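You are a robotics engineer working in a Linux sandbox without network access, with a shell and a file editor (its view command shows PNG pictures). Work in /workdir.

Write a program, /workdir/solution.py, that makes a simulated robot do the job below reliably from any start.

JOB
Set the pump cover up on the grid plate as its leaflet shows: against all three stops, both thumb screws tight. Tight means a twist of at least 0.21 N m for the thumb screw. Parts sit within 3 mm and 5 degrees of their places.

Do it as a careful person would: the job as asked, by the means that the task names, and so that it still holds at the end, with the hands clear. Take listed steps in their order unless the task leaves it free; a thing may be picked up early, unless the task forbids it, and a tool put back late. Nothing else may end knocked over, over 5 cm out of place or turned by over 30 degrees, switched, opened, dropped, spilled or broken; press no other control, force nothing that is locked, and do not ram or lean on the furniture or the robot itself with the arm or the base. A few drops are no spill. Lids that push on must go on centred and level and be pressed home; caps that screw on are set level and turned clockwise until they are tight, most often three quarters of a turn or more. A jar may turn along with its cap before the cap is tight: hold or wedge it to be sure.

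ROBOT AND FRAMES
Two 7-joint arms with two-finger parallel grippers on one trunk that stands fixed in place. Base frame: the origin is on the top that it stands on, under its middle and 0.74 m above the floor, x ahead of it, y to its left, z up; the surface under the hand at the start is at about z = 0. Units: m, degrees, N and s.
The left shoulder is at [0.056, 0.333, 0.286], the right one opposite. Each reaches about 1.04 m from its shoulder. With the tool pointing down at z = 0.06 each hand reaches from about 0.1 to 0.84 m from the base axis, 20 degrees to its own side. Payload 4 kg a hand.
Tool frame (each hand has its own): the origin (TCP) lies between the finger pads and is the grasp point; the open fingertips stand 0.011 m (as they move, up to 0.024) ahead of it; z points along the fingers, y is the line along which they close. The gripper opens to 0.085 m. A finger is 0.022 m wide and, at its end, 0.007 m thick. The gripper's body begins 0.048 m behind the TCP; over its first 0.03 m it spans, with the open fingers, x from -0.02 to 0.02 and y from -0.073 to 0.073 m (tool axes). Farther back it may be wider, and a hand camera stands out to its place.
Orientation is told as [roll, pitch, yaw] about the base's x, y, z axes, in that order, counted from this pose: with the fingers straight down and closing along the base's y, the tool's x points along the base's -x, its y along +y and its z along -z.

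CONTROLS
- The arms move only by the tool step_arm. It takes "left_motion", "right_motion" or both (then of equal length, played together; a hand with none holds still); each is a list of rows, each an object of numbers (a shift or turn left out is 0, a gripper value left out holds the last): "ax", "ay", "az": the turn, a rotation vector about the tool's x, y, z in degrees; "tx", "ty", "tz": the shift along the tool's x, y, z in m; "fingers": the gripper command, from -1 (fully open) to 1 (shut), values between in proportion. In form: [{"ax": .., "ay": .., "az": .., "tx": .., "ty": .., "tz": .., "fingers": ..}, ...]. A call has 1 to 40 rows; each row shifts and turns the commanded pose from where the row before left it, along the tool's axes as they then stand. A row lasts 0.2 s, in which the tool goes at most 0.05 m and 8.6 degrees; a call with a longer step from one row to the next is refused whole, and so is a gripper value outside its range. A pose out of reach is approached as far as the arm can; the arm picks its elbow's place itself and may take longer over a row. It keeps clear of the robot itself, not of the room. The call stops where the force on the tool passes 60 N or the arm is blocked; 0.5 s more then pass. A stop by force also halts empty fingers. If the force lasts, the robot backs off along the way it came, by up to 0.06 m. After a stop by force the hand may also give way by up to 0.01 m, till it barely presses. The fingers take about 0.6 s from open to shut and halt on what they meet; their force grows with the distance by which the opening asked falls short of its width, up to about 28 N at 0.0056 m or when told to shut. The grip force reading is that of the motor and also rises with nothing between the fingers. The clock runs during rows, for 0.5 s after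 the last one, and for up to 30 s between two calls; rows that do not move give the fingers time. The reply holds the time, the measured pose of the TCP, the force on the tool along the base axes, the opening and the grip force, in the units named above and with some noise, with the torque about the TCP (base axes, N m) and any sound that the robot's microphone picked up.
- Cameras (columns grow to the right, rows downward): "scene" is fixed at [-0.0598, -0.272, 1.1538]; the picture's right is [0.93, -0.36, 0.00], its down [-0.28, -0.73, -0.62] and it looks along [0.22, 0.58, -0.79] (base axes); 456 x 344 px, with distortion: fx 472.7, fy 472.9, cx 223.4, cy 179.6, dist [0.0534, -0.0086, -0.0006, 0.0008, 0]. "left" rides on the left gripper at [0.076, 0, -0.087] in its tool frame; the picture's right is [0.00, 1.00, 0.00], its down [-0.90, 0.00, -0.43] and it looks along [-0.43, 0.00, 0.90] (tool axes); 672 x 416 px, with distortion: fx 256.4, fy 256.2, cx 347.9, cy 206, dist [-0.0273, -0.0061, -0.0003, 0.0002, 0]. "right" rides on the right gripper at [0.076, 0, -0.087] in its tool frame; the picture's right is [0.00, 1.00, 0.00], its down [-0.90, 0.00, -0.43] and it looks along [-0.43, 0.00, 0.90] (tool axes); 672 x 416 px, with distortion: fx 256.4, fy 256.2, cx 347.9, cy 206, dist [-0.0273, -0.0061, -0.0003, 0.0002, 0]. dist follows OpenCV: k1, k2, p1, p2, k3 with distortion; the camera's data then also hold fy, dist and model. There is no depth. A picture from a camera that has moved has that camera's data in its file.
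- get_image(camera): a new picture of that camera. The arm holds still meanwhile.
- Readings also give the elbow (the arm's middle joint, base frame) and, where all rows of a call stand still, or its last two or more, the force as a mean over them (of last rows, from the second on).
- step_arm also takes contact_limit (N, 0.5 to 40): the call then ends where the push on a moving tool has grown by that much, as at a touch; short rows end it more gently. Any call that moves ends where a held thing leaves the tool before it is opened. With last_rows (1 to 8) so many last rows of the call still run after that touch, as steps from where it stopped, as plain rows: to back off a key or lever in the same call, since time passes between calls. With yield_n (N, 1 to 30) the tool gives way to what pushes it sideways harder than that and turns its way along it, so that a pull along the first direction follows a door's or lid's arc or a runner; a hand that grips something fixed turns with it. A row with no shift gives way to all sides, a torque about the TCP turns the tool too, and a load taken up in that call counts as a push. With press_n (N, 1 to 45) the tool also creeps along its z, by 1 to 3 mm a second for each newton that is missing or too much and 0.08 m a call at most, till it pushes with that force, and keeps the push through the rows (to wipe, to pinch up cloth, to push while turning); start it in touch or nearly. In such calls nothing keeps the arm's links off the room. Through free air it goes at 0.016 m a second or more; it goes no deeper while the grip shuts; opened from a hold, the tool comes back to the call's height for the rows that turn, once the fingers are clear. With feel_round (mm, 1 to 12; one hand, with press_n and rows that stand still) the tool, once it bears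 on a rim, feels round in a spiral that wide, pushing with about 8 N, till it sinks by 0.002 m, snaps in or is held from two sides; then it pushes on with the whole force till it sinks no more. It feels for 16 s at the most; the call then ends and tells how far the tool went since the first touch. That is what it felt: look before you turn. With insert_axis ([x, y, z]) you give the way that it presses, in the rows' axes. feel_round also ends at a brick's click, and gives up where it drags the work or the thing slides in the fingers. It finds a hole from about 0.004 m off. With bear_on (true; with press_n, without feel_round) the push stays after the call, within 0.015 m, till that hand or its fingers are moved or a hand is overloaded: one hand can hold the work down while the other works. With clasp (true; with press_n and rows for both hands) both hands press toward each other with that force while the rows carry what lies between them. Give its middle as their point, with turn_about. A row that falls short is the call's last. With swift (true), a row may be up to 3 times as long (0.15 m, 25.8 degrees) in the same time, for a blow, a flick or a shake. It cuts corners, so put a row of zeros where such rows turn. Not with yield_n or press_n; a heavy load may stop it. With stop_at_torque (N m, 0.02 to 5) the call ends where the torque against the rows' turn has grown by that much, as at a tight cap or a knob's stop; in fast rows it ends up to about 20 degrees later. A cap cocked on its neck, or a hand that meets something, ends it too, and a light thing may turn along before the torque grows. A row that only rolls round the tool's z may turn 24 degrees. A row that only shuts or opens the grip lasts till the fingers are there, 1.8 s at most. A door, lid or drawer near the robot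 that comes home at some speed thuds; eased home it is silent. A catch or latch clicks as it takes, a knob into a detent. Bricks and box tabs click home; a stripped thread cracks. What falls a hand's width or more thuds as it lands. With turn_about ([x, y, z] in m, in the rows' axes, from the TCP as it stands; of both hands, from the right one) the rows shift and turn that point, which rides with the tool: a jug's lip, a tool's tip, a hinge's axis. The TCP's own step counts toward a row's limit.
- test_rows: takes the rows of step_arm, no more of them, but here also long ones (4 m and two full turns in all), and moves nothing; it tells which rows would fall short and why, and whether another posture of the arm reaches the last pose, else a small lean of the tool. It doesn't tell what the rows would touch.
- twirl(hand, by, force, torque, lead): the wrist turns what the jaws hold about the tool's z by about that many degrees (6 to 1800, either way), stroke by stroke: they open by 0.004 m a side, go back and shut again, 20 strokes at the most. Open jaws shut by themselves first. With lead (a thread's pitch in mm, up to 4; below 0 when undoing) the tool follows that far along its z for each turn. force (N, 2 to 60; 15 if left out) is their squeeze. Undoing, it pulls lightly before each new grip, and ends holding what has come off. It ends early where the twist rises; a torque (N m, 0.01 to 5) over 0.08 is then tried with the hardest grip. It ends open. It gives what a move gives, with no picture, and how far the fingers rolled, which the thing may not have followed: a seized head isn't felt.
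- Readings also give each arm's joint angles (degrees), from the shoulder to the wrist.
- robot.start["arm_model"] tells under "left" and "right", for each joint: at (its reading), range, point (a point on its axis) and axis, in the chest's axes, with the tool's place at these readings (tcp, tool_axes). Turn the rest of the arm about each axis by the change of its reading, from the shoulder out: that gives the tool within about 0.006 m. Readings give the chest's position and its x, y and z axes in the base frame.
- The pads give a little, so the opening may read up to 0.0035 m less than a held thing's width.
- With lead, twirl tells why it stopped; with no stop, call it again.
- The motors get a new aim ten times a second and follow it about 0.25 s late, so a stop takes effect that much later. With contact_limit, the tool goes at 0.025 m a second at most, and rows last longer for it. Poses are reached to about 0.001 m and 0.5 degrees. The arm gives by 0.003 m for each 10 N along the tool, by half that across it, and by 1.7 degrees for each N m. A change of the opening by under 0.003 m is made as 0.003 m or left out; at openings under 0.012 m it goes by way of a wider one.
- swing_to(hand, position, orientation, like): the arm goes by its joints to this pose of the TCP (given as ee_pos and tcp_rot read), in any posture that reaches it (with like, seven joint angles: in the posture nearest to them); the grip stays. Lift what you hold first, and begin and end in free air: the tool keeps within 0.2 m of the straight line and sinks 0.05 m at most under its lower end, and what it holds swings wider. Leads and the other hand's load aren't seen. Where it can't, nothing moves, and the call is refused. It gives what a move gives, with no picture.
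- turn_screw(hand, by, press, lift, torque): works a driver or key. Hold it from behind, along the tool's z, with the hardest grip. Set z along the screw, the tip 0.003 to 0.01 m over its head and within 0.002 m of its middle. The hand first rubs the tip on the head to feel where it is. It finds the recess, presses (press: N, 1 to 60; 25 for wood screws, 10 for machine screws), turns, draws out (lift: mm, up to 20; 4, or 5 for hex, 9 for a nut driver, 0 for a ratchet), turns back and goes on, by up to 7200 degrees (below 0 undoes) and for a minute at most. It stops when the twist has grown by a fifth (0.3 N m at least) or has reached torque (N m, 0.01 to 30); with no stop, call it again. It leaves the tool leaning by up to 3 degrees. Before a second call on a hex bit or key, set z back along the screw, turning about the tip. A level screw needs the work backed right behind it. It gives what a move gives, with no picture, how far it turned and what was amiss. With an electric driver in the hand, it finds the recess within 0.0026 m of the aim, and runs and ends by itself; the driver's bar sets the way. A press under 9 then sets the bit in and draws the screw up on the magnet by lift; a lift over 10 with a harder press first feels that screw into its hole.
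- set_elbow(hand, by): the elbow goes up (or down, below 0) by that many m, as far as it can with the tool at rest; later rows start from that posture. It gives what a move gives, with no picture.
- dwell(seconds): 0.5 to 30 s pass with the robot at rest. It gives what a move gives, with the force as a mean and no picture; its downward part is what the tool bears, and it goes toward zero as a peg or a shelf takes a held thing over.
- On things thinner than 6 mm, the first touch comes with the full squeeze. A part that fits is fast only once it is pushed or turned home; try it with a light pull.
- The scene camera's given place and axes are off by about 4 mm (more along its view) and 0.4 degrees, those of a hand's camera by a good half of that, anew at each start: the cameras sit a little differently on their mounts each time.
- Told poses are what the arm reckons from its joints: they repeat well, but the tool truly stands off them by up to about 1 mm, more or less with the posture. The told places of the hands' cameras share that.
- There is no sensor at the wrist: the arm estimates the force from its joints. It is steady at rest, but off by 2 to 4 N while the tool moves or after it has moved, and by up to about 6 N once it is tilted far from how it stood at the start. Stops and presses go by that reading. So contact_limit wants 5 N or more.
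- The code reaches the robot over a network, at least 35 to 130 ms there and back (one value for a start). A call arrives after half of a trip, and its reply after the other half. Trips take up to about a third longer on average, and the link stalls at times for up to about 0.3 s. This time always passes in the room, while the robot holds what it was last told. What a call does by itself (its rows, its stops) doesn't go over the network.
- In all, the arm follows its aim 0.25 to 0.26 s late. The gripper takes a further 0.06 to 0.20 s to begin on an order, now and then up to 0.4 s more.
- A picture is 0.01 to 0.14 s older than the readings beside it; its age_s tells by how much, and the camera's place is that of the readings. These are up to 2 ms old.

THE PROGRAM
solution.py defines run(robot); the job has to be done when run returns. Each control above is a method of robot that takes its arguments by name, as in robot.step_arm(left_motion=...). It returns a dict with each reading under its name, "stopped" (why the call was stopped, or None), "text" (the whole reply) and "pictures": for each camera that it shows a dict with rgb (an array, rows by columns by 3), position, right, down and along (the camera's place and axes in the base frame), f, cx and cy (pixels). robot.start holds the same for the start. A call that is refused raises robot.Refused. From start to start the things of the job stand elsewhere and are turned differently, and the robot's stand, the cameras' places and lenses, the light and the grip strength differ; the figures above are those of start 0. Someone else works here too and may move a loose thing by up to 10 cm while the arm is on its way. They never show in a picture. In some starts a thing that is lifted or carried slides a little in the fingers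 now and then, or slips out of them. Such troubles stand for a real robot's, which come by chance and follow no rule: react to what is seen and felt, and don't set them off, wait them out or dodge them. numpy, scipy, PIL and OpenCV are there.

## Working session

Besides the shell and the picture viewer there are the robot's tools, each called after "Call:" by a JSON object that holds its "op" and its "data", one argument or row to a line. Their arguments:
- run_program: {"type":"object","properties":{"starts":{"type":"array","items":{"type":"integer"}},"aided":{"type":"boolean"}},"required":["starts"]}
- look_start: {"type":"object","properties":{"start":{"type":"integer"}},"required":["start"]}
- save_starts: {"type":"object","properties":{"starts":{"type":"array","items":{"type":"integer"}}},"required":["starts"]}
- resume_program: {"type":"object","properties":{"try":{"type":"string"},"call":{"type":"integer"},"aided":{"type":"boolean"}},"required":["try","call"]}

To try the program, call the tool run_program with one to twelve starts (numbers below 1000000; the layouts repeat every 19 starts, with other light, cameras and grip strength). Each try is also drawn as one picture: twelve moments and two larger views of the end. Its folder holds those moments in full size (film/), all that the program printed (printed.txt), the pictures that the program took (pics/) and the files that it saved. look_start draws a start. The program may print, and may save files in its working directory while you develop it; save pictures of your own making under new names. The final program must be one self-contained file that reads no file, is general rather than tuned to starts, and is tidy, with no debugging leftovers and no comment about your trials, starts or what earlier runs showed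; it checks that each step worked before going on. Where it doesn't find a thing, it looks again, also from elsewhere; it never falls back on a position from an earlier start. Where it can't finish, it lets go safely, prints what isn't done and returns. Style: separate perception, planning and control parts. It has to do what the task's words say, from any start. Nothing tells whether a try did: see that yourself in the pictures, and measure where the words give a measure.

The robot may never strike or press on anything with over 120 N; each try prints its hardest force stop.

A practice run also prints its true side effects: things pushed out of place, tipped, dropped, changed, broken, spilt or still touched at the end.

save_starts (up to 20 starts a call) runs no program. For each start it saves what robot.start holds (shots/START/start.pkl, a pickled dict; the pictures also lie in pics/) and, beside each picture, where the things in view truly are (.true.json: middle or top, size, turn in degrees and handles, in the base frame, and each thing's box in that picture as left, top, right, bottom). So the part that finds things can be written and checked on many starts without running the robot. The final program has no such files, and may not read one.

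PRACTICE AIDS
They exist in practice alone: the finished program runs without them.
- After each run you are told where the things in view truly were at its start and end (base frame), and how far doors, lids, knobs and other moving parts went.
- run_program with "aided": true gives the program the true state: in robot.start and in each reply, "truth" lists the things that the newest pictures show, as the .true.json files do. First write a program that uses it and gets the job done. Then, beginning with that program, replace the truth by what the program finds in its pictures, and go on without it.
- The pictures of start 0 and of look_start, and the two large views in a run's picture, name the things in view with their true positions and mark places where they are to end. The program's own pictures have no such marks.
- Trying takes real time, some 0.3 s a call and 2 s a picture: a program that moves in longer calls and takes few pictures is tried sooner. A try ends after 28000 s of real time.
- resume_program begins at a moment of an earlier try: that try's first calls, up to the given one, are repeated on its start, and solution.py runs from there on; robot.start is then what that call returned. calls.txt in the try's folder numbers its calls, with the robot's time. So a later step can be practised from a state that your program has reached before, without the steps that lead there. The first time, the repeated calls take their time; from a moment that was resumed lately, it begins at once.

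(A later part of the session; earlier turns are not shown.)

```bash
cd /workdir && cat src/40_arm.py src/50_look.py
```

```text
# ======================================================================================
# Control: one arm
# ======================================================================================

class Failure(Exception):
    """The job can't be finished."""


class Setback(Exception):
    """A step did not work; the job may go on in another way."""


class Refusal(Setback):
    """The robot did not take a call, and nothing moved."""


def steps(start, goal, length, turn=np.radians(7.5)):
    """Poses on the straight way from start to goal, no farther apart than this."""
    twist = np.concatenate([goal.p - start.p, rotation_vector(goal.R @ start.R.T)])
    count = int(np.ceil(max(np.linalg.norm(twist[:3]) / length, np.linalg.norm(twist[3:]) / turn, 1)))
    return [start.nudged(twist * (i + 1) / count) for i in range(count)]


class Arm:
    """One arm with its gripper and camera, and its latest readings."""
    TOUCH = 7.0

    def __init__(self, rig, side):
        start = rig.robot.start
        self.rig, self.side = rig, side
        self.chain = Chain(start["arm_model"][side], np.array(start["chest position"]))
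        self.camera = Camera(start["pictures"][side])
        self.load = None        # the part in the fingers, with its pose in the tool frame
        self.read(start)
        self.aim = self.pose    # the commanded pose, from which rows count

    def read(self, reply):
        def reading(name):
            return np.array(reply[f"{self.side}_{name}"], float)

        if f"{self.side}_ee_pos" in reply:
            turn = Rotation.from_euler("xyz", reading("tcp_rot"), degrees=True).as_matrix()
            self.pose = Pose(reading("ee_pos"), turn @ TOOL_DOWN)
            self.posture = np.radians(reading("joint angles"))
            self.opening = float(reading("opening"))

    def picture(self):
        picture = self.rig.call("get_image", camera=self.side)["pictures"][self.side]
        return View(self.camera, picture, self.pose, self.opening)

    def play(self, rows, **options):
        """Plays rows, and returns why they were stopped, or None."""
        stopped = self.rig.call("step_arm", **{f"{self.side}_motion": rows}, **options)["stopped"]
        if stopped or "press_n" in options:
            self.aim = self.pose
        return stopped

    def follow(self, poses, **options):
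        for first in range(0, len(poses), 40):
            rows = []
            for pose in poses[first:first + 40]:
                step, self.aim = self.aim.inverse() * pose, pose
                numbers = [*step.p, *np.degrees(rotation_vector(step.R))]
                rows.append(dict(zip(("tx", "ty", "tz", "ax", "ay", "az"), map(float, numbers))))
            stopped = self.play(rows, **options)
            if stopped:
                return stopped
        return None

    def glide(self, goal, pace=0.03):
        """Goes straight to a pose through free air."""
        for _ in range(2):
            stopped = self.follow(steps(self.aim, goal, pace))
            if stopped:
                raise Setback(f"the {self.side} hand was stopped: {stopped}")
            if np.linalg.norm(self.pose.p - goal.p) < 0.0025:
                return
            self.aim = self.pose
        raise Setback(f"the {self.side} hand did not get there")

    def feel(self, goal, slowly=0.015, force=TOUCH):
        """Goes straight towards a pose, the last part slowly, until it touches something.
        Returns how far short of the pose it ended."""
        way = goal.p - self.aim.p
        poses = [self.aim]
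        if np.linalg.norm(way) > slowly + 0.002:
            poses += steps(self.aim, goal.shifted(-slowly * unit(way)), 0.004)
        self.follow(poses[1:] + steps(poses[-1], goal, 0.0015), contact_limit=force)
        return float((goal.p - self.pose.p) @ unit(way))

    def settle(self, goal):
        """Creeps sideways to a pose, making up for the joints' friction."""
        self.follow(steps(self.aim, Pose(np.append(goal.p[:2], self.aim.p[2]), goal.R), 0.001))
        for _ in range(6):
            error = (goal.p - self.pose.p) * [1, 1, 0]
            if np.abs(error).max() < 0.0003:
                return
            self.follow([self.aim.shifted(0.7 * np.clip(error, -0.001, 0.001))])

    def press(self, direction, force, seconds=1.0, **options):
        """Pushes along a direction with a steady force."""
        return self.play([{}] * round(seconds / 0.2), press_n=force,
                         insert_axis=(self.pose.R.T @ direction).tolist(), **options)

    def open_to(self, opening):
        self.play([{"fingers": float(np.clip(1 - 2 * opening / FULL_OPENING, -1, 1))}])

    def swing(self, posture, splits=2):
        """Moves the joints straight to a posture, in shorter legs where the robot refuses. Returns
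        whether the arm came to that very posture."""
        goal = self.chain.tool(posture)
        try:
            reply = self.rig.call("swing_to", hand=self.side, position=goal.p.tolist(),
                                  orientation=euler_angles(goal.R @ TOOL_DOWN), like=np.degrees(posture).tolist())
        except Refusal:
            if splits:
                return self.swing(halfway(self.posture, posture), splits - 1) and self.swing(posture, splits - 1)
            self.glide(goal)
        else:
            self.aim = self.pose if reply["stopped"] else goal
            if reply["stopped"]:
                raise Setback(f"the {self.side} arm was stopped: {reply['stopped']}")
        return np.abs(self.posture - posture).max() < 0.35

    def twirl(self, **arguments):
        """Turns what lies between the fingers. Returns why that was stopped, or None, and how far they rolled."""
        reply = self.rig.call("twirl", hand=self.side, **arguments)
        self.aim = self.pose
        return reply["stopped"], abs(reply["fingers rolled"])

    def balls(self):
        """Balls that cover the fingers and what they hold."""
        if self.load is None:
            return finger_balls(self.opening)
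        points = self.load.pose(self.load.kind.some_skin(40))
        return np.concatenate([finger_balls(self.opening), np.column_stack([points, np.full(len(points), 0.006)])])


# ======================================================================================
# Control: getting about. One arm works while the other waits, high over its own side.
# ======================================================================================

class Rig:
    """The robot's two arms."""

    def __init__(self, robot):
        self.robot = robot
        self.arms = [Arm(self, side) for side in ("left", "right")]
        self.plate = None
        self.parking = {}

    def call(self, name, **arguments):
        try:
            reply = getattr(self.robot, name)(**arguments)
        except self.robot.Refused as refusal:
            raise Refusal(f"{name} was refused: {refusal}") from None
        for arm in self.arms:
            arm.read(reply)
        return reply

    def other(self, arm):
        return self.arms[arm is self.arms[0]]

    def space(self, arm):
        other = self.other(arm)
        return FreeSpace(arm.chain, self.plate, other.chain, other.posture, arm.balls())

    def work_space(self, arm):
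        """An arm's free space for gripping, once the other one is parked."""
        other = self.other(arm)
        parked = self.parking.get(other)
        if parked is None:
            parked = parking_postures(self.space(other), other.posture)[0]
        return FreeSpace(arm.chain, self.plate, other.chain, parked, finger_balls(0.036))

    def rise(self, arm):
        lift = self.space(arm).floor_lift(arm.posture[None])[0]
        if lift > 0.004:
            arm.glide(arm.pose.shifted(lift * UP))

    def travel_to(self, arm, postures):
        """Takes an arm to the first of these postures to which there is a clear way."""
        self.rise(arm)
        for posture in postures[:4]:
            for _ in range(3):
                path = self.space(arm).path(arm.posture, posture)
                if not path:
                    break
                if all(arm.swing(leg) for corner in path for leg in swings(arm.chain, arm.posture, corner)):
                    return
        raise Setback(f"there is no clear way for the {arm.side} arm")

    def park(self, arm):
        if arm not in self.parking or np.abs(self.parking[arm] - arm.posture).max() > 0.1:
            self.rise(arm)
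            self.travel_to(arm, parking_postures(self.space(arm), arm.posture))
            self.parking[arm] = arm.posture

    def call_on(self, arm):
        self.park(self.other(arm))

    def hover_posture(self, arm, tool, posture):
        """The posture like this one that has the hand at travelling height over a pose."""
        low, _ = arm.chain.solve(posture[None], tool.p[None], tool.R[None], rounds=8)
        lift = max(self.space(arm).floor_lift(low)[0], 0)
        high, reached = arm.chain.solve(low, (tool.p + lift * UP)[None], tool.R[None], rounds=8)
        if not reached[0] or arm.chain.slack(high[0]) < MIN_SLACK / 2:
            raise Setback(f"the {arm.side} arm does not reach")
        return high[0]

    def come_down_to(self, arm, tool, posture):
        """Brings the hand to a pose from above, or straight there if it is close."""
        step = arm.pose.inverse() * tool
        if np.linalg.norm(step.p) > 0.015 or np.linalg.norm(rotation_vector(step.R)) > 0.15:
            self.travel_to(arm, [self.hover_posture(arm, tool, posture)])
        arm.glide(tool)


# ======================================================================================
# Control: looking
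# ======================================================================================

class Lookout:
    """Moves the cameras about, and keeps the knowledge of the bench up to date."""

    def __init__(self, rig):
        self.rig = rig
        self.chance = np.random.default_rng(1)
        self.plates = {}        # the plate's pose as each arm has it
        rig.plate = self.first_sight_of_plate()
        self.bench = Bench(rig.plate)

    def first_sight_of_plate(self):
        rig, pictures = self.rig, self.rig.robot.start["pictures"]
        scene = Camera(pictures["scene"])
        views = [View(arm.camera, pictures[arm.side], arm.pose, arm.opening) for arm in rig.arms]
        plate = find_plate(views + [View(scene, pictures["scene"])])
        for arm in rig.arms:
            if plate is None:
                with suppress(Setback):
                    rig.park(arm)
                views.append(arm.picture())
                plate = find_plate(views + [View(scene, rig.call("get_image", camera="scene")["pictures"]["scene"])])
        if plate is None:
            raise Failure("the grid plate was not found")
        return plate

    def tour(self, arm, postures):
        views = []
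        for posture in postures:
            with suppress(Setback):
                self.rig.travel_to(arm, [posture])
                views.append(arm.picture())
        return views

    def calibrate(self, arm, views):
        sightings = [(view, *measure_grid(view, self.rig.plate, 0.008)) for view in views]
        sightings = [sighting for sighting in sightings if len(sighting[1]) >= 8]
        if len(sightings) >= 2:
            arm.camera.mount, self.plates[arm] = calibrate(sightings, self.rig.plate)
            arm.camera.white = plate_colour([view for view, _, _ in sightings], self.plates[arm])
            self.rig.plate = self.bench.plate = self.plates[arm]

    def survey(self):
        """Looks the whole bench over; the first time, each camera is also calibrated on the plate."""
        rig, views, earlier = self.rig, [], []
        points = rig.plate(flat_grid(np.arange(-.365, .36, .03), np.arange(-.33, .4, .03), 0)).reshape(-1, 3)
        points = points[room_heights(rig.plate, points) == 0]
        feet = np.array([MAST_BALLS[0, :2]] + [arm.chain.base[:2] for arm in rig.arms])
        points = points[np.linalg.norm(points[:, None, :2] - feet, axis=-1).min(1) > 0.06]
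        for arm in sorted(rig.arms, key=lambda arm: abs(np.linalg.norm(arm.chain.base - rig.plate.p) - 0.45)):
            with suppress(Setback):
                rig.call_on(arm)
            postures = survey_postures(rig.space(arm), arm.camera, arm.posture, points, 2.5, earlier, self.chance)
            taken = self.tour(arm, postures)
            if arm not in self.plates:
                taken += self.tour(arm, plate_postures(rig.space(arm), arm.posture, rig.plate, self.chance))
                self.calibrate(arm, taken)
            views += taken
        self.bench.take_stock(views)

    def close_views(self, arm, point, count, earlier=(), then=None, span=0.03):
        """New views of a point, each from another side than those before it."""
        views, things = [], self.bench.parts + self.bench.holders
        for _ in range(count):
            places = [*earlier, *(view.pose.p for view in views)]
            with suppress(Setback):
                self.rig.travel_to(arm, close_postures(self.rig.space(arm), arm.camera, arm.posture,
                                                       arm.posture if then is None else then,
                                                       point, span, places, things, self.chance))
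                views.append(arm.picture())
        return views

    def confirm(self, part, views):
        """Brings a part's pose up to date from close views, and forgets whatever they show to have gone.
        Returns whether all is as it was thought to be."""
        bench = self.bench
        pose, sureness = identify(part.kind, part.middle, [view.facing(part, bench.parts) for view in views],
                                  bench.blocks, [part.pose])
        others = [other for other in bench.parts if other is not part and other.kind is part.kind]
        if sureness > SURE and not any(other.covers(pose(part.kind.middle), 0.002) for other in others):
            part.pose = pose
        else:
            bench.forget(part)
        return not bench.review(views) and part in bench.parts

    def search(self, arm, point):
        """Looks round a point for what has changed; if a part is still missing, looks everywhere."""
        views = self.close_views(arm, point * [1, 1, 0] + 0.02 * UP, 3, span=0.08)
        self.bench.review(views)
        self.bench.search_near(views, point)
        if self.bench.missing():
            self.survey()

    def find_again(self, arm):
        """Looks for a part that has left this arm's hand, and for what it may have disturbed."""
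        point = arm.pose.p + STAND_OFF * arm.pose.axis
        if np.linalg.norm((point - self.bench.plate.p)[:2]) < 0.2:
            self.inspect(arm)
        if self.bench.missing():
            self.search(arm, point)

    def against_plate(self, arm, view):
        """A view of the plate, freed of the arm's errors by the holes that show in it."""
        return view.moved(self.bench.plate * relocate_plate(view, self.plates[arm]).inverse())

    def inspect(self, arm):
        """Measures the parts in their seats anew, and looks for those that have left them."""
        bench = self.bench
        self.rig.call_on(arm)
        arm.open_to(FULL_OPENING)
        views = [self.against_plate(arm, view) for view in self.close_views(arm, bench.plate(0.03 * UP), 4, span=0.09)]
        if len(views) < 2:
            raise Setback("the plate could not be looked over")
        for seat in reversed(LEAFLET):
            part = bench.part_in(seat)
            if part:
                bench.remeasure(part, views)
        bench.review(views)
        bench.search_near(views, bench.plate.p, 0.16)

    def set_down_pose(self, arm, part):
        """Where a picture shows the part that the arm has just set down, or None."""
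        view = self.against_plate(arm, arm.picture())
        return still_there(part.kind, part.pose, [view.facing(part, self.bench.parts)])
```

```bash
cd /workdir && cat src/52_hand.py src/54_job.py src/26_bench.py
```

```text
# ======================================================================================
# Control: handling the parts
# ======================================================================================

HOVER = {STRAP: 0.024, SCREW: 0.054, COVER: 0.032}
PEG_HOVER = 0.026
COVER_CLEAR, COVER_HOME = np.array([0.002, -0.002, 0.0]), np.array([-0.0012, 0.0009, 0.0])
SCREW_PITCH, SCREW_TORQUE, WHOLE_THREAD = 1.25, 0.33, 2400
SCREW_GRIP_HEIGHT = 0.077


class Transfer:
    """Carries out one move, from the grip on its part to the look at where that has ended."""

    def __init__(self, lookout, move):
        self.lookout, self.rig, self.bench = lookout, lookout.rig, lookout.bench
        self.move, self.arm, self.part, self.kind = move, move.arm, move.part, move.part.kind
        self.hover = HOVER.get(self.kind, PEG_HOVER)

    def carry_out(self):
        arm, stance = self.arm, self.move.pick
        arm.open_to(stance.opening)
        self.rig.come_down_to(arm, stance.stand_off, stance.posture)
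        if self.move.goal.seat and self.part is self.bench.cover_on_rests():
            self.seat_cover(relocate_plate(arm.picture(), self.lookout.plates[arm]))
        else:
            self.grip(stance.part_pose, stance.opening)
            self.lift()
            self.place()

    def holding(self):
        return -0.0065 < self.arm.opening - self.move.width < 0.003

    def let_go(self, opening):
        arm = self.arm
        arm.open_to(opening)
        arm.load = None
        arm.glide(arm.aim.shifted(-STAND_OFF * arm.aim.axis), pace=0.015)

    def look_at_load(self, downs=()):
        """Measures how the part sits in the fingers. One that is only laid aside need not show."""
        arm, view = self.arm, self.arm.picture()
        if not self.holding():
            raise Setback(f"the fingers do not hold the {self.kind.name}")
        held = in_hand(self.kind, arm.load.pose, view, downs)
        if held:
            arm.load = Part(self.kind, held)
        elif self.move.goal.seat:
            raise Setback(f"the {self.kind.name} is not in the fingers as it should be")
        return view

    def grip(self, part_pose, opening):
        """Goes in from the stand-off and takes hold."""
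        arm, stance = self.arm, self.move.pick
        try:
            if arm.feel(part_pose * stance.part_pose.inverse() * stance.tool) > 0.003:
                raise Setback(f"the hand met something on its way to a {self.kind.name}")
            arm.open_to(0.0)
            arm.load = Part(self.kind, between_pads(self.kind, arm.pose.inverse() * part_pose))
            self.look_at_load()
        except Setback:
            self.let_go(opening)
            raise

    def lift(self):
        """Draws the part out of its place; one that does not come easily is left there."""
        arm, stance, gripped = self.arm, self.move.pick, self.arm.aim
        out = stance.part_pose.axis if tilt_of(stance.part_pose) < 15 else UP
        if arm.feel(gripped.shifted(0.03 * out), 0.0, force=16.0) > 0.004 or not self.holding():
            if self.holding():
                arm.feel(gripped)
            self.let_go(stance.opening)
            raise Setback(f"a {self.kind.name} was not lifted")

    def tool_for(self, plate, offset):
        """The tool pose that brings the load to its goal, for this pose of the plate."""
        goal = plate * self.bench.plate.inverse() * self.move.place.part_pose
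        return goal.shifted(plate.R @ offset) * self.arm.load.pose.inverse()

    def lower(self, tool, into_hole):
        """Sets the load down, feeling for the hole if it lands on the rim. Returns whether it got
        there, allowing for a slide between the pads."""
        arm = self.arm
        short = arm.feel(tool.shifted(-0.001 * UP), self.hover)
        for _ in range(2 * into_hole):
            if short > 0.0035:
                arm.press(-UP, 10.0, feel_round=4)
                short = arm.feel(arm.aim.shifted((tool.p[2] - 0.001 - arm.aim.p[2]) * UP))
        return short < 0.007

    def place(self):
        arm, stance, seat = self.arm, self.move.place, self.move.goal.seat
        offset = COVER_CLEAR * (seat is COVER_SEAT)
        plate = self.lookout.plates[arm]
        downs = [-tool.R[2] for tool in (self.move.pick.tool, stance.tool)]
        downs = downs[:1 + (angle_between(*downs) > 0.3)]
        for _ in range(3):
            self.rig.come_down_to(arm, self.tool_for(plate, offset).shifted((self.hover + 0.008) * UP), stance.posture)
            plate = relocate_plate(self.look_at_load(downs), self.lookout.plates[arm])
            tool = self.tool_for(plate, offset)
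            if angle_between(tool.axis, stance.tool.axis) > np.radians(20):
                break
            arm.glide(tool.shifted((self.hover - 0.004) * UP))
            if self.lower(tool, into_hole=seat not in (None, COVER_SEAT)):
                return self.seat_cover(plate) if seat is COVER_SEAT else self.release(plate)
            arm.glide(arm.aim.shifted((tool.p[2] + self.hover - arm.aim.p[2]) * UP), pace=0.008)
        raise Setback(f"a {self.kind.name} did not go into its place")

    def release(self, plate):
        """Lets go, and looks where the part has ended."""
        arm, part = self.arm, self.part
        pose = self.bench.plate * plate.inverse() * arm.pose * arm.load.pose
        part.pose = pose.shifted((self.move.place.part_pose.p[2] - pose.p[2]) * UP)
        self.let_go(self.move.place.opening)
        pose = self.lookout.set_down_pose(arm, part)
        if pose is None:
            raise Setback(f"a {self.kind.name} did not stay where it was put")
        part.pose = pose

    def seat_cover(self, plate):
        """Slides the cover over its rests until it bears on all three stops."""
        arm = self.arm
        for _ in range(4):
            if arm.load is None:
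                self.grip(plate * self.bench.plate.inverse() * self.part.pose, self.move.place.opening)
            arm.settle(self.tool_for(plate, COVER_HOME))
            self.release(plate)
            if against_stops(self.bench.plate.inverse() * self.part.pose):
                return
        raise Setback("the cover does not stay against its stops")

    def put_back(self):
        """Sets whatever is still in the fingers down where it came from, or else where the hand is."""
        arm, stance = self.arm, self.move.pick
        with suppress(Setback):
            if arm.opening > 0.004:
                self.rig.come_down_to(arm, stance.tool.shifted((self.hover + 0.015) * UP), stance.posture)
        with suppress(Setback):
            if arm.opening > 0.004:
                arm.feel(arm.aim.shifted((stance.tool.p[2] - 0.003 - arm.aim.p[2]) * UP), self.hover)
        self.let_go(stance.opening)


def work_screw(lookout, arm, tool, posture, degrees):
    """Turns a thumb screw with the hand straight over it, until it has gone that far, is tight or
    has come off. Returns whether it came tight."""
    rig, way = lookout.rig, float(np.sign(degrees))
    rig.call_on(arm)
    arm.open_to(0.04)
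    rig.come_down_to(arm, tool.shifted(0.05 * UP), posture)
    tool = relocate_plate(arm.picture(), lookout.plates[arm]) * lookout.bench.plate.inverse() * tool
    stopped, left = None, abs(degrees) if arm.feel(tool) < 0.003 else 0
    while left > 30 and not stopped:
        stopped, rolled = arm.twirl(by=way * min(left, 1800), force=25, lead=way * SCREW_PITCH,
                                    torque=SCREW_TORQUE if way > 0 else 2 * SCREW_TORQUE)
        left -= max(rolled, 200)
    arm.open_to(0.04)
    arm.glide(arm.aim.shifted(0.07 * UP), pace=0.015)
    return way > 0 and "torque asked for" in (stopped or "")


# ======================================================================================
# The job
# ======================================================================================

class Job:
    """Works through the leaflet, always at the first step that is not done."""
    MOST_STEPS, MOST_TRIES = 120, 20

    def __init__(self, rig):
        self.rig = rig
        self.lookout = Lookout(rig)
        self.bench = self.lookout.bench
        self.setbacks, self.tries = [], Counter()
        self.transfer = None
        self.threaded, self.tight = set(), set()
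        self.clamped = self.finished = False

    def planner(self, arms=None):
        spaces = {arm: self.rig.work_space(arm) for arm in arms or self.lookout.plates}
        return Planner(self.bench, spaces, self.setbacks)

    def attempt(self, task):
        self.tries[task] += 1
        if self.tries[task] > self.MOST_TRIES:
            raise Failure(f"no way was found to {task}")

    def sighted(self, move):
        """The move as it is best made once its part has been seen from near by, or None if things
        are not as they were thought to be."""
        rig, arm, part, stance = self.rig, move.arm, move.part, move.pick
        rig.call_on(arm)
        hover = rig.hover_posture(arm, stance.stand_off, stance.posture)
        views = self.lookout.close_views(arm, part.middle, 1 if tilt_of(part.pose) < 10 else 2,
                                         [(stance.stand_off * CAMERA_IN_TOOL).p], hover)
        if not self.bench.review(views):
            arm.open_to(stance.opening)
            rig.come_down_to(arm, stance.stand_off, stance.posture)
            if self.lookout.confirm(part, views + [arm.picture()]):
                return self.planner([arm]).transfer(part, [move.goal])
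        self.lookout.search(arm, part.middle)
        return None

    def free_hand(self):
        transfer, self.transfer = self.transfer, None
        if transfer and transfer.arm.load:
            transfer.put_back()

    def make(self, move):
        """Makes a move; after a setback, frees the hand and finds out how things stand."""
        arm = move.arm
        try:
            final = self.sighted(move)
            if final:
                self.transfer = Transfer(self.lookout, final)
                self.transfer.carry_out()
                self.transfer = None
            else:
                self.setbacks.append((arm, move.pick.tool))
        except (Setback, ValueError) as setback:
            print(f"Setback: {setback}.")
            self.setbacks += [(arm, move.pick.tool), (arm, move.place.tool)]
            if self.transfer:
                self.bench.forget(move.part)
                with suppress(Setback):
                    self.free_hand()
                self.lookout.find_again(arm)

    def fill(self, seat):
        """Takes the next step towards filling a seat. A screw that is in the way is undone first."""
        task = f"bring the {seat} into place"
        self.attempt(task)
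        move = self.planner().towards(seat)
        if move is None:
            self.tries[task] += 3
            self.lookout.survey()
            return
        for screw in SCREW_SEATS:
            if screw in self.threaded and move.part is self.bench.part_in(screw):
                self.turn(screw, -WHOLE_THREAD)
                self.threaded.discard(screw)
                self.inspect()
                return
        self.make(move)

    def turn(self, seat, degrees):
        """Turns a thumb screw that far, or until it is tight."""
        grip = self.bench.plate.inverse()(self.bench.part_in(seat).pose.p)[2] + SCREW_GRIP_HEIGHT
        stance = self.planner().upright_over(self.bench.plate(seat.pose(grip * UP)), np.radians(range(0, 360, 30)))
        self.threaded.add(seat)
        self.tight.discard(seat)
        if work_screw(self.lookout, *stance, degrees):
            self.tight.add(seat)

    def inspect(self):
        self.lookout.inspect(min(self.lookout.plates, key=lambda arm: arm.pose.p[2]))

    def clamp(self):
        """Looks the set-up over, and takes the next step towards a cover that is clamped against its stops."""
        bench = self.bench
        self.attempt("clamp the cover")
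        self.inspect()
        if not all(map(bench.part_in, LEAFLET[:LEAFLET.index(SCREW_SEATS[-1]) + 1])):
            return
        self.tight = {seat for seat in self.tight if bench.screwed_down(seat)}
        leeway = 0.0004 if self.tight else 0.0001
        if self.tries["reseat"] < 3 and not against_stops(bench.plate.inverse() * bench.part_in(COVER_SEAT).pose, leeway):
            self.tries["reseat"] += 1
            for seat in filter(bench.screwed_down, SCREW_SEATS):
                self.turn(seat, -360)
            self.fill(COVER_SEAT)
        elif self.tight == set(SCREW_SEATS):
            self.clamped = True
        else:
            for seat in 2 * SCREW_SEATS:
                self.turn(seat, WHOLE_THREAD)

    def advance(self):
        gap = self.bench.first_gap()
        if gap and gap.kind is not TOWER:
            self.clamped = False
            self.fill(gap)
        elif not self.clamped:
            self.clamp()
        elif gap:
            self.fill(gap)
        else:
            self.attempt("check the set-up")
            self.inspect()
            self.finished = not self.bench.first_gap()

    def work(self):
        self.lookout.survey()
        for _ in range(self.MOST_STEPS):
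            try:
                self.advance()
            except (Setback, ValueError) as setback:
                print(f"Setback: {setback}.")
            if self.finished:
                return
        raise Failure("it took too many steps")

    def report(self):
        """Prints what is left to do."""
        empty = [str(seat) for seat in LEAFLET if not self.bench.part_in(seat)]
        loose = [str(seat) for seat in SCREW_SEATS if seat not in self.tight]
        for heading, seats in (("Not in place", empty), ("Not tight", loose)):
            if seats:
                print(f"{heading}: {', '.join(seats)}.")


def run(robot):
    rig, job = Rig(robot), None
    try:
        job = Job(rig)
        job.work()
        print("The pump cover is set up.")
    except Exception as failure:
        print(f"The pump cover is not set up: {failure}.")
        if job:
            job.report()
    with suppress(Setback):
        if job:
            job.free_hand()
    for arm in rig.arms:
        with suppress(Setback):
            rig.park(arm)


# ======================================================================================
# Perception: what is known of the bench
# ======================================================================================

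def misfit(kind, pose, wanted):
    """How far a pose is from a wanted one: the shift of its middle, and its turn in degrees."""
    turn = angle_between(pose.axis, wanted.axis)
    if kind.facets:
        turn = max(turn, abs(wrap((wanted.inverse() * pose).yaw, 2 * np.pi / kind.facets)))
    return pose(kind.middle) - wanted(kind.middle), np.degrees(turn)


def bearing_on_stops(cover):
    """How far a cover, given in the plate's frame, presses each stop back. The stops have play in
    their holes: a little is needed to be sure of touching them, and much would make them lean."""
    return np.array([(cover(point) - point) @ way - gap for point, way, gap in STOP_CONTACTS])


def against_stops(cover, leeway=0.0):
    bearing = bearing_on_stops(cover)
    return bearing.min() > 0.00015 - leeway and bearing.max() < 0.0015 + leeway


class Bench:
    """The plate, and everything that has been seen on it and round it."""

    def __init__(self, plate):
        self.plate = plate
        self.parts, self.holders = [], []
        self.clutter = Clutter(plate)

    @property
    def blocks(self):
        return [Part(PLATE, self.plate), *self.holders]

    def part_in(self, seat):
        """The part that sits in this seat, or None. A strap with its screw through it can't be far off."""
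        pinned = seat.kind is STRAP and self.part_in(SCREW_SEATS[INSERTS.index(seat.hole)])
        play = 0.006 if pinned else seat.play
        low = -0.003 - SCREW_TRAVEL * (seat.kind is SCREW)
        for part in self.parts:
            if part.kind is seat.kind:
                shift, turn = misfit(part.kind, part.pose, self.plate * seat.pose)
                if np.linalg.norm(shift[:2]) < play and low < shift[2] < 0.003 and turn < 2 * play / MM:
                    return part
        return None

    def first_gap(self):
        """The first seat in the leaflet's order that is not filled, or None."""
        return next((seat for seat in LEAFLET if not self.part_in(seat)), None)

    def cover_on_rests(self):
        """The cover if it lies on its rests, near enough to its place to be slid there; else None."""
        for part in self.parts:
            if part.kind is COVER:
                shift, turn = misfit(COVER, part.pose, self.plate * COVER_SEAT.pose)
                if np.linalg.norm(shift) < 0.012 and abs(shift[2]) < 0.002 and turn < 12 and tilt_of(part.pose) < 3:
                    return part
        return None

    def screwed_down(self, seat):
        return self.plate.inverse()(self.part_in(seat).pose.p)[2] < 0.002 - SCREW_TRAVEL

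    def movable(self):
        """All parts but those in the seats before the first gap."""
        done = list(itertools.takewhile(bool, map(self.part_in, LEAFLET)))
        return [part for part in self.parts if part not in done]

    def loose(self):
        seated = [self.part_in(seat) for seat in LEAFLET]
        return [part for part in self.parts if part not in seated]

    def missing(self):
        """How many of each kind have not been found."""
        short = {kind: count - sum(part.kind is kind for part in self.parts) for kind, count in COUNTS.items()}
        return {kind: count for kind, count in short.items() if count > 0}

    def search(self, views, votes):
        """Adds the likeliest of the missing parts. The things beyond the tape belong to another job."""
        def doubt(pair):
            return 0.2 * (self.plate.inverse()(pair[1].middle)[0] > TAPE) - pair[0]

        for kind, count in self.missing().items():
            found = sorted(find_parts(kind, votes, views, self.blocks, self.parts), key=doubt)
            self.parts += [part for _, part in found[:count]]

    def search_near(self, views, point, reach=0.12):
        centre = self.plate.inverse()(point) * [1, 1, 0]
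        self.search(views, Votes(views, self.plate, centre - reach, centre + reach))

    def take_stock(self, views):
        """Starts afresh from views of the whole bench, keeping only the parts that are in their seats."""
        loose = self.loose()
        self.parts = [part for part in self.parts if part not in loose]
        votes = Votes(views, self.plate)
        self.holders = find_holders(votes, views, self.plate)
        self.search(views, votes)
        self.clutter = Clutter(self.plate)
        for view in views:
            self.clutter.add(view, self.parts + self.holders)

    def shows(self, view, part):
        """Whether a view has a plain sight of where a part is thought to be."""
        points = part.pose(part.kind.some_skin(24))
        if (view.sees(points) & ~behind_leaflet(self.plate, points, view.pose.p)).mean() < 0.9 or view.scale(part.middle) < 750:
            return False
        lines = unit(view.pose.p - points) * np.arange(0.012, 0.15, 0.006)[:, None, None] + points
        others = [other for other in self.parts + self.holders
                  if other is not part and np.linalg.norm(other.middle - part.middle) < 0.2]
        hidden = np.any([other.covers(lines, 0.001).any(0) for other in others], 0)
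        return np.mean(hidden) < 0.3 and unit(view.pose.p - part.middle)[2] > 0.6

    def review(self, views):
        """Forgets the loose parts that the views show to have gone, and returns them."""
        gone = []
        for part in self.loose():
            shares = [likeness(part.kind, part.pose, view)[1] for view in views if self.shows(view, part)]
            if shares and max(shares) < -0.4:
                gone.append(part)
        self.forget(*gone)
        return gone

    def remeasure(self, part, views):
        """Brings a seated part's pose up to date if enough of it shows, and forgets it if it has gone."""
        views = [view.facing(part, self.parts) for view in views]
        views = [view for view in views if support(part.kind, part.pose, view) is not None]
        if len(views) > 1:
            pose = still_there(part.kind, part.pose, views)
            if pose is None:
                pose, sureness = identify(part.kind, part.middle, views, self.blocks)
                pose = pose if sureness > SURE else None
            if pose:
                part.pose = pose
            elif filling(part.kind, part.pose, views) < 0:
                self.forget(part)

    def forget(self, *parts):
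        self.parts = [part for part in self.parts if part not in parts]

    def obstacles(self, without):
        """Points on everything but these parts."""
        things = [thing for thing in self.parts + self.blocks if thing not in without]
        strange = self.clutter.tops()[:, None] + flat_grid(*[np.array([-MM, 0, MM])] * 2, 0.0).reshape(-1, 3)
        return np.concatenate([thing.pose(thing.kind.skin) for thing in things] + [strange.reshape(-1, 3)])
```

```bash
cd /workdir && cat src/22_parts.py src/24_clutter.py
```

```text
# ======================================================================================
# Perception: fitting a part's shape to pictures
# ======================================================================================

@dataclass
class Outline:
    """Points on the edges that a part shows in a view, with the normals that lead off it."""
    points: np.ndarray
    pixels: np.ndarray
    normals: np.ndarray
    bare: np.ndarray
    shown: float


def trace(corners, pixels, spacing):
    """Evenly spaced points round a convex figure: their places, pixels and outward normals."""
    order = cv2.convexHull(pixels.astype(np.float32), returnPoints=False)[:, 0]
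    corners, pixels = corners[order], pixels[order]
    steps = np.roll(pixels, -1, 0) - pixels
    lengths = np.maximum(np.linalg.norm(steps, axis=1), 1e-6)
    normals = steps[:, ::-1] * [1, -1] / lengths[:, None]
    ends = np.cumsum(lengths)
    at = np.arange(0, ends[-1], max(spacing, ends[-1] / 150))
    i = np.searchsorted(ends, at)
    share = (1 - (ends[i] - at) / lengths[i])[:, None]
    points = corners[i] + share * (np.roll(corners, -1, 0) - corners)[i]
    return points, pixels[i] + share * steps[i], normals[i], (normals, (normals * pixels).sum(1))


def outline(kind, pose, view, with_bare=False, spacing=2.0):
    figures = [trace(pose(piece), view.pixels(pose(piece)), spacing)
               for piece in (kind.pieces if with_bare else kind.painted)]
    rows = []
    for i, (points, pixels, normals, _) in enumerate(figures):
        bare, keep = i >= len(kind.painted), np.ones(len(points), bool)
        for j, (*_, (sides, limits)) in enumerate(figures):
            if j != i and (bare or j < len(kind.painted)):
                keep &= (pixels @ sides.T - limits).max(1) > 1.0
        rows.append((points[keep], pixels[keep], normals[keep], np.full(keep.sum(), bare)))
    if unit(view.pose.p - pose.p) @ pose.axis > 0.45:
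        for x, y, z, radius in kind.holes:
            rim = pose(lathe((z, radius), at=(x, y), sides=24))
            points, pixels, normals, _ = trace(rim, view.pixels(rim), spacing / 2)
            rows.append((points, pixels, -normals, np.zeros(len(points), bool)))
    points, pixels, normals, bare = (np.concatenate(column) for column in zip(*rows))
    keep = sample(view.free, pixels) > 0
    return Outline(points[keep], pixels[keep], normals[keep], bare[keep], keep.mean() if len(keep) else 0.0)


def find_edges(view, paint, line, reach):
    """How far along each normal the part's edge is seen, in pixels, and how plainly."""
    ticks = np.arange(-reach - 2, reach + 2.1, 0.5)
    probes = line.pixels[:, None] + ticks[:, None] * line.normals[:, None]
    painted = sample(view.paints[paint], probes) / 255.0
    colours = sample(view.rgb, probes).astype(np.float32)
    falls = painted[:, 1:-7] - painted[:, 7:-1]
    changes = np.linalg.norm(colours[:, 2:-6] - colours[:, 6:-2], axis=-1)
    strength = np.where(line.bare[:, None], changes / (changes + 35), falls)
    best = (strength * (1 - 0.4 * (ticks[4:-4] / (reach + 0.5)) ** 2)).argmax(1)
    rows = np.arange(len(best))
    across = colours[rows[:, None], best[:, None] + np.arange(9)] ** 2.2
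    span = across[:, :1] - across[:, -1:]
    inside = np.clip(((across - across[:, -1:]) * span).sum(-1) / ((span ** 2).sum(-1) + 1), 0, 1)
    offsets = ticks[best + 4] + np.where(line.bare, 0, np.clip(0.5 * inside.sum(1) - 2.25, -1, 1))
    return offsets, np.clip(strength[rows, best], 0, 1)


LOOSE = np.array([0.01, 0.01, 0.01, 0.4, 0.4, 0.4])
ON_BENCH = np.array([0.01, 0.01, 0.0005, 1e-4, 1e-4, 0.2])
HELD_FAST = np.array([0.0008, 0.0003, 0.0005, 0.005, 0.01, 0.01])
SLIDING = np.array([0.0002, 0.0003, 0.003, 0.003, 0.003, 0.003])
SWINGING = np.array([0.002, 0.0003, 0.003, 0.005, 0.05, 0.01])
SET_DOWN = np.array([0.002, 0.002, 0.001, 0.02, 0.02, 0.05])
COARSE, FINE = (9, 6, 4, 2.5), (3, 2, 1.5)


def fit(kind, pose, views, reaches, spread=LOOSE, frame=np.eye(3)):
    """The pose that lays the part's outline on the views. The spread tells how far it is
    expected to shift along and turn about the frame's axes."""
    turn = np.kron(np.eye(2), frame)
    prior = turn @ np.diag(1 / np.asarray(spread) ** 2) @ turn.T
    moved = np.zeros(6)
    for reach in reaches:
        pivot, rows = pose(kind.middle), []
        for view in views:
            line = outline(kind, pose, view, with_bare=reach < 2.5)
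            if len(line.points) > 5:
                offsets, strength = find_edges(view, kind.paint, line, reach)
                local = view.pose.inverse()(line.points)
                slant = -(line.normals * local[:, :2]).sum(1) / local[:, 2]
                pull = np.column_stack([line.normals, slant]) @ view.pose.R.T * view.lens.focal[0] / local[:, 2:]
                weight = ramp(strength, 0.25, 0.7) * np.where(line.bare, 0.5, 1) * 100 / (40 + len(offsets))
                rows.append((np.hstack([pull, np.cross(line.points - pivot, pull)]), offsets, weight))
        if not rows:
            break
        J, offsets, weight = (np.concatenate(column) for column in zip(*rows))
        step = np.zeros(6)
        for width in (reach, reach / 2, reach / 3):
            trust = weight / (1 + ((offsets - J @ step) / width) ** 2) ** 2
            step = np.linalg.solve((J.T * trust) @ J + prior, (J.T * trust) @ offsets - prior @ moved)
        moved += step
        turned = rotation(step[3:]) @ pose.R
        pose = Pose(pivot + step[:3] - turned @ kind.middle, turned)
    return pose


def support(kind, pose, view, reach=1.0, bare=False):
    """The share of the painted or bare outline that a view bears out, or None if little shows."""
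    line = outline(kind, pose, view, with_bare=bare)
    if line.shown < 0.4 or (line.bare == bare).sum() < 4:
        return None
    offsets, strength = find_edges(view, kind.paint, line, reach)
    return float((ramp(strength, 0.2, 0.6) * (np.abs(offsets) < reach + 0.5))[line.bare == bare].mean())


def likeness(kind, pose, view):
    """The area over which a view's paints suit the part, less that where they don't: in square
    metres, and as a share of the part's painted area."""
    height = pose.inverse()(view.pose.p)[2]
    shapes = [(piece, 1) for piece in kind.painted] + [(piece, 2) for piece in kind.bare]
    shapes.sort(key=lambda shape: -abs(shape[0][:, 2].mean() - height))
    shapes += [(lathe((z, r), at=(x, y), sides=12), 3) for x, y, z, r in kind.holes]
    figures = [view.pixels(pose(piece)) for piece, _ in shapes]
    spread = np.concatenate(figures)
    low, high = (np.clip(edge, 0, view.lens.shape[::-1]).astype(int) for edge in (spread.min(0), spread.max(0) + 2))
    if (high <= low).any():
        return 0.0, 0.0
    window = np.s_[low[1]:high[1], low[0]:high[0]]
    canvas = np.zeros_like(view.free[window])
    for figure, (_, value) in zip(figures, shapes):
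        cv2.fillConvexPoly(canvas, cv2.convexHull(((figure - low) * 8).astype(np.int32)), value, shift=3)
    canvas *= view.free[window]
    paint, bench = view.paints[kind.paint][window] / 255, view.paints["bench"][window] / 255
    core = cv2.erode((canvas == 1).astype(np.uint8), np.ones((3, 3), np.uint8), borderValue=0) > 0
    area = ((2 * paint - 1)[core].sum() + (0.4 - 1.4 * paint - 0.8 * bench)[canvas == 2].sum()
            + 2 * (1 - 2 * paint)[canvas == 3].sum())
    return area / view.scale(pose(kind.middle)) ** 2, min(area / (core.sum() + 5), 1.2)


def most_of(values):
    """The mean of the better two thirds, which allows for some views being blocked."""
    values = sorted(value for value in values if value is not None)
    return float(np.mean(values[len(values) // 3:])) if values else 0.0


def agreement(kind, pose, views, **options):
    return most_of(support(kind, pose, view, **options) for view in views)


def filling(kind, pose, views):
    return most_of(likeness(kind, pose, view)[1] for view in views)


def around(point, span=0.03):
    return point + [(span, 0, 0), (-span, 0, 0), (0, span, 0), (0, -span, 0), (0, 0, 0.03)]


def best_views(views, point, count):
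    """Views that show a point from near by and from different sides."""
    worth = {view: view.sees(around(point)).mean() ** 3 * ramp(unit(view.pose.p - point)[2], 0.2, 0.5)
             / np.linalg.norm(view.pose.p - point) for view in views if view.sees(point)}
    chosen = []
    while worth and len(chosen) < count:
        chosen.append(max(worth, key=worth.get))
        del worth[chosen[-1]]
        for view in worth:
            worth[view] *= 0.4 + 0.6 * ramp(angle_between(view.pose.p - point, chosen[-1].pose.p - point), 0, 0.6)
    return chosen


def centred(kind, point, R):
    return Pose(point - R @ kind.middle, R)


def tilt_of(pose):
    return float(np.degrees(angle_between(pose.axis, UP)))


def resting_tilts(kind):
    """The tilts at which a part rests on a level face, each with how far a fit may be off it."""
    if kind.flat:
        return [(0.0, 7)]
    return [(0.0, 6), (kind.lying, 4)] + [(180.0, 6)] * (kind is not POST)


def oddness(kind, pose):
    """How unlikely it is for a part to be at rest in this pose."""
    tilt, lowest = tilt_of(pose), pose(kind.corners)[:, 2].min()
    if tilt < 12 and not kind.flat:
        astray = max(-lowest, lowest - 0.024, 0)
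    else:
        astray = min(abs(lowest - level) + 0.002 * (level > 0) for level in (0, PLATE_TOP, .02, .024, .036, .044))
    leaning = all(abs(tilt - resting) > 0.5 for resting, _ in resting_tilts(kind))
    return 0.12 * leaning + max(astray - 0.0015, 0) / 0.025


def merit(kind, pose, views):
    """How well a pose explains the views."""
    worth = 0.6 * agreement(kind, pose, views) + 0.4 * filling(kind, pose, views) - oddness(kind, pose)
    if kind.bare and tilt_of(pose) > 45:
        worth += (0.6 if kind is SCREW else 0.2) * (agreement(kind, pose, views, bare=True) - 0.6)
    return worth


def level_across(pose):
    return unit(np.cross(UP, pose.axis) + [1e-9, 0, 0])


def tilted(kind, pose, tilt):
    return centred(kind, pose(kind.middle), rotation(level_across(pose) * np.radians(tilt - tilt_of(pose))) @ pose.R)


def fit_resting(kind, pose, views, tilt, reaches):
    """The best pose at a given tilt."""
    across = level_across(pose)
    frame = np.column_stack([across, np.cross(UP, across), UP])
    turns = [1e-4, 0.3 if kind is TOWER and 45 < tilt < 135 else 1e-4, 0.4]
    return fit(kind, tilted(kind, pose, tilt), views, reaches, [.01, .01, .01, *turns], frame)


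def refine(kind, pose, views, reaches=FINE):
    """The best pose near a rough one; it is level where the part seems to rest on something level."""
    if kind is TOWER:
        pose = max((fit(kind, Pose(pose.p, pose.R @ turn_about(2, spin)), views, reaches)
                    for spin in np.radians([0, 20, 40])), key=lambda spun: agreement(kind, spun, views))
    starts = [pose]
    if kind is SCREW and 45 < tilt_of(pose) < 135:
        starts += [tilted(kind, pose, tilt_of(pose) + change) for change in (-18, -9, 9, 18)]
    free = max((fit(kind, start, views, reaches) for start in starts), key=lambda p: merit(kind, p, views))
    tilt, leeway = min(resting_tilts(kind), key=lambda pair: abs(pair[0] - tilt_of(free)))
    level = fit_resting(kind, free, views, tilt, FINE)
    if abs(tilt_of(free) - tilt) < leeway / 2:
        return level
    return max(level, free, key=lambda candidate: merit(kind, candidate, views))


def right_way_round(kind, pose, views):
    """Of a part whose paint looks alike from both ends, the pose that the rest of it bears out."""
    if kind not in (REST, STOP, POST, STRAP):
        return pose
    swapped = centred(kind, pose(kind.middle), pose.R @ turn_about(2 if kind.flat else 1, np.pi))
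    return max(pose, refine(kind, swapped, views), key=lambda candidate: merit(kind, candidate, views))


# ======================================================================================
# Perception: finding the parts
# ======================================================================================

BENCH_LOW, BENCH_HIGH = np.array([LEFT_WALL, FRONT_EDGE, -PLATE_TOP]), np.array([TAPE + 0.1, BACK_WALL, 0.08])
SURE = 0.5


class Votes:
    """For the cells of a box over the bench, which share of the views show each paint there."""
    CELL = 0.004

    def __init__(self, views, plate, low=BENCH_LOW, high=BENCH_HIGH):
        low, high = np.maximum(low, BENCH_LOW), np.minimum(high, BENCH_HIGH)
        ticks = [np.arange(a + self.CELL / 2, b, self.CELL) for a, b in zip(low, high)]
        self.plate, self.cells = plate, plate(np.stack(np.meshgrid(*ticks, indexing="ij"), -1))
        flat = self.cells.reshape(-1, 3)
        counts = np.zeros((len(PAINTS), len(flat)), np.uint8)
        open_air = np.flatnonzero(room_heights(plate, flat) < flat[:, 2] + 0.025)
        for view in views:
            near = open_air[((flat[open_air] - view.pose.p) ** 2).sum(1) < 0.6 ** 2]
            near = near[~behind_leaflet(plate, flat[near], view.pose.p)]
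            counts[sample(view.labels, view.pixels(flat[near]), cv2.INTER_NEAREST), near] += 1
        self.counts = counts.reshape((-1,) + self.cells.shape[:3])
        self.seen = self.counts[1:].sum(0, dtype=np.uint8)

    def share(self, paint):
        count = self.counts[PAINTS.index(paint)].astype(np.float32)
        return (count >= 2) * count / (self.seen + np.float32(0.5))

    def blobs(self, kind):
        """Places where a part of this kind may be, the likeliest first. The cover shows by its bore."""
        solid = ramp(self.share("black" if kind is COVER else kind.paint), 0.3, 0.85)
        dense = ndimage.gaussian_filter(solid, 1.5, mode="constant")
        dense -= 1.5 * ndimage.uniform_filter(solid, (17, 17, 3))
        if kind is COVER:
            dense *= ramp(ndimage.uniform_filter(self.share("grey")[..., :2].mean(-1), 17), 0.2, 0.5)[..., None]
        span = 9 if kind is STRAP else 5
        for _ in range(24 if kind is TOWER else 8):
            peak = np.unravel_index(dense.argmax(), dense.shape)
            if dense[peak] < 0.05:
                return
            box = tuple(slice(max(i - span, 0), i + span + 1) for i in peak)
            yield np.average(self.cells[box].reshape(-1, 3), 0, solid[box].ravel() ** 2 + 1e-9)
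            apart = np.linalg.norm((self.cells[box[:2]] - self.cells[peak])[..., :2], axis=-1)
            dense[box[:2]] *= apart > span * self.CELL


def guesses(kind, point):
    """Rough poses for a part whose paint was seen round a point."""
    if kind is COVER:
        base = 0.0 if point[2] < 0.045 else point[2] - 0.03
        return [level_pose(*point[:2], base, yaw) for yaw in np.radians(range(0, 360, 12))]
    if kind is STRAP:
        return [centred(kind, point, turn_about(2, yaw)) for yaw in np.radians(range(0, 180, 15))]
    ends = 180 if kind in (REST, STOP, POST) else 360
    tilts = [kind.lying] + [45, 130] * (kind in (SCREW, TOWER))
    turns = [turn_about(2, yaw) @ turn_about(1, tilt) for yaw in np.radians(range(0, ends, 30)) for tilt in np.radians(tilts)]
    bulk = np.array([0, 0, 0.067]) if kind is TOWER else kind.middle
    return [Pose(point - R @ bulk, R) for R in [np.eye(3), *turns] + [turn_about(1, np.pi)] * (kind is not POST)]


def buried(kind, pose, blocks):
    """The share of a part that a pose would put inside the plate or a holder, other than in a hole."""
    if tilt_of(pose) < 15 and not kind.flat:
        return 0.0
    return sum(block.covers(pose(kind.some_skin(200)), -0.002).mean() for block in blocks)


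def grounded(kind, pose):
    """A part that lies about as low as the bench is laid exactly on it."""
    lowest = pose(kind.corners)[:, 2].min()
    return pose.shifted(-lowest * UP) if abs(lowest) < 0.0035 and (kind.flat or tilt_of(pose) > 45) else pose


def identify(kind, point, views, blocks, expected=()):
    """The best pose for a part of this kind near a point, and how well it explains the views."""
    def worth(pose):
        return merit(kind, pose, views) - 3 * buried(kind, pose, blocks)

    views = best_views(views, point, 4)
    if len(views) < 2:
        return None, 0.0
    rough = sorted((pose for pose in guesses(kind, point) if buried(kind, pose, blocks) < 0.15 or kind.flat),
                   key=lambda pose: -most_of(likeness(kind, pose, view)[0] for view in views))
    if filling(kind, rough[0], views) < 0.05:
        return None, 0.0
    tilts = [round(tilt_of(pose)) for pose in rough]
    rough = [pose for i, pose in enumerate(rough) if tilts[:i].count(tilts[i]) < 3]
    poses = [fit_resting(kind, pose, views, tilt_of(pose), COARSE) for pose in rough]
    poses = sorted((pose for pose in poses if agreement(kind, pose, views) > 0.35), key=worth)[-2:]
    poses = [right_way_round(kind, refine(kind, pose, views, COARSE[2:] + FINE[1:]), views)
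             for pose in [*poses, *expected]]
    return max(((grounded(kind, pose), worth(pose)) for pose in poses), key=lambda pair: pair[1], default=(None, 0.0))


def find_parts(kind, votes, views, blocks, known):
    """The parts of a kind that the views show, apart from known ones, each with its merit."""
    taken, found = [part for part in known if part.kind is kind], []
    for point in votes.blobs(kind):
        if not any(part.covers(point, 0.003) for part in taken):
            in_sight = [view for view in views if not behind_leaflet(votes.plate, point, view.pose.p)]
            pose, sureness = identify(kind, point, in_sight, blocks)
            if sureness > SURE and not any(part.covers(pose(kind.middle), 0.002) for part in taken):
                taken.append(Part(kind, pose))
                found.append((sureness, taken[-1]))
    return found


def between_pads(kind, held):
    """A part's pose in the tool frame once the pads have centred it and laid it along themselves."""
    along = held.R[:, 0] if kind is STRAP else held.axis
    R = rotation(np.cross(along, unit(along * [1, 0, 1]))) @ held.R
    nearest = held.p - along * (held.p @ along) if kind is not COVER else held.p
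    return Pose(nearest * [1, 0, 1] + R @ held.R.T @ (held.p - nearest), R)


def in_hand(kind, held, view, downs):
    """A held part's pose in the tool frame, or None if the view does not show it there. One view
    can't tell depth, so the part is only taken to have slid in one of the ways that were down while
    it was carried. A flat part, whose outline tells more, may also have swung between the pads."""
    def fitted(shift, swing, spread, frame=np.eye(3)):
        start = view.tool * Pose(shift, turn_about(1, swing)) * held
        pose = fit(kind, start, [view], COARSE[2:] + FINE, spread, view.tool.R @ frame)
        moved = np.linalg.norm(pose(kind.middle) - (view.tool * held)(kind.middle))
        return (support(kind, pose, view) or 0.0) + 0.5 * likeness(kind, pose, view)[1] - 10 * moved - 0.1 * bool(swing), pose

    view = view if kind is TOWER else view.with_free(np.ones_like(view.free))
    across = np.array([0.0, 1.0, 0.0])
    fits = [] if len(downs) else [fitted(np.zeros(3), 0.0, HELD_FAST)]
    for down in (unit(down * [1, 0, 1]) for down in downs):
        frame = np.column_stack([np.cross(across, down), across, down])
        fits += [fitted(by * down, 0.0, SLIDING, frame) for by in np.arange(0, 0.015, 0.0035)]
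        if kind.flat and max(worth for worth, _ in fits) < 1.0:
            fits += [fitted(by * down, swing, SWINGING, frame)
                     for by in (0, 0.005) for swing in np.radians([-30, -18, -6, 6, 18, 30])]
    worth, pose = max(fits, key=lambda pair: pair[0])
    return view.tool.inverse() * pose if worth > 0.3 else None


def still_there(kind, pose, views):
    """The pose of a part that is thought to be about here, or None if the views don't bear that out."""
    spins = np.radians([0, -20, 20] if kind is TOWER else [0])
    fits = [fit(kind, Pose(pose.p, pose.R @ turn_about(2, spin)), views, COARSE[1:] + FINE + FINE[1:], SET_DOWN)
            for spin in spins]
    pose = max(fits, key=lambda fitted: agreement(kind, fitted, views))
    return pose if filling(kind, pose, views) + agreement(kind, pose, views) > 0.8 else None

def find_holders(votes, views, plate):
    """The loose blocks that parts come in."""
    ground = votes.cells[:, :, 0]
    grey = votes.share("grey")[..., 1:4].mean(-1) * ~Part(PLATE, plate).covers(ground, 0.004)
    offsets = flat_grid(*[np.arange(-27, 28) * votes.CELL] * 2, 0.0)
    yaws = np.radians(np.arange(0, 180, 3))
    scores = []
    for yaw in yaws:
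        beyond = (np.abs(offsets @ turn_about(2, yaw))[..., :2] - HOLDERS[0].corners.max(0)[:2]).max(-1)
        inside, ring = beyond < -0.002, np.abs(beyond - 0.008) < 0.005
        kernel = (inside / inside.sum() - ring / ring.sum()).astype(np.float32)
        scores.append(cv2.filter2D(grey.astype(np.float32), -1, kernel, borderType=cv2.BORDER_CONSTANT))
    scores, holders = np.array(scores), []
    for _ in range(4):
        turn, i, j = np.unravel_index(scores.argmax(), scores.shape)
        if scores[turn, i, j] < 0.35:
            break
        scores[:, np.linalg.norm(ground - ground[i, j], axis=-1) < 0.09] = 0
        near = best_views(views, ground[i, j], 5)
        rough = level_pose(*ground[i, j, :2], 0.0, plate.yaw + yaws[turn])
        fits = [Part(kind, fit(kind, rough, near, COARSE + FINE, ON_BENCH)) for kind in HOLDERS]
        best = max(fits, key=lambda part: agreement(part.kind, part.pose, near))
        if agreement(best.kind, best.pose, near) > 0.5:
            holders.append(best)
    return holders


class Clutter:
    """Things of unknown shape: what is left of a block over the bench once every line of sight
    that reaches the bench has been cut out of it."""
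    CELL = 0.003
    LEVELS = np.array([0.003, 0.010, 0.019, 0.030, 0.041])
    TOPS = np.array([0.011, 0.020, 0.031, 0.042, 0.055])

    def __init__(self, plate):
        ticks = [np.arange(a, b, self.CELL) for a, b in zip(BENCH_LOW[:2], BENCH_HIGH[:2] + [0.1, 0])]
        self.plate = plate
        self.cells = plate(np.stack(np.meshgrid(*ticks, self.LEVELS - PLATE_TOP, indexing="ij"), -1))
        self.empty = np.zeros(self.cells.shape[:3], bool)
        self.doubts = np.zeros(self.cells.shape[:3], np.uint8)

    def add(self, view, parts):
        """Takes in a view; what these parts and the plate cover in it is accounted for."""
        known = view.covered(piece for part in [*parts, Part(PLATE, self.plate)] for piece in part.pieces)
        bench = (view.labels == PAINTS.index("bench")).astype(np.uint8)
        strange = view.free & (1 - bench) & (1 - cv2.dilate(known, np.ones((3, 3), np.uint8)))
        ground = self.cells[:, :, 0]
        near = (np.linalg.norm(ground - view.pose.p, axis=-1) < 0.5) & (wall_gaps(self.plate, ground) > 0.008)
        near &= ~behind_leaflet(self.plate, ground, view.pose.p)
        verdicts = sample(cv2.erode(bench, np.ones((2, 2), np.uint8)) + 2 * strange,
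                          view.pixels(self.cells[near]), cv2.INTER_NEAREST)
        self.empty[near] |= verdicts == 1
        self.doubts[near] = np.minimum(self.doubts[near] + (verdicts == 2), 9)

    def tops(self):
        """Points on top of the clutter."""
        solid = np.logical_and.accumulate((self.doubts >= 2) & ~self.empty, axis=-1)
        solid &= ndimage.binary_opening(solid[..., 0], np.ones((2, 2)))[..., None]
        points = self.cells[solid]
        points[:, 2] = self.TOPS[np.nonzero(solid)[2]]
        return points
```

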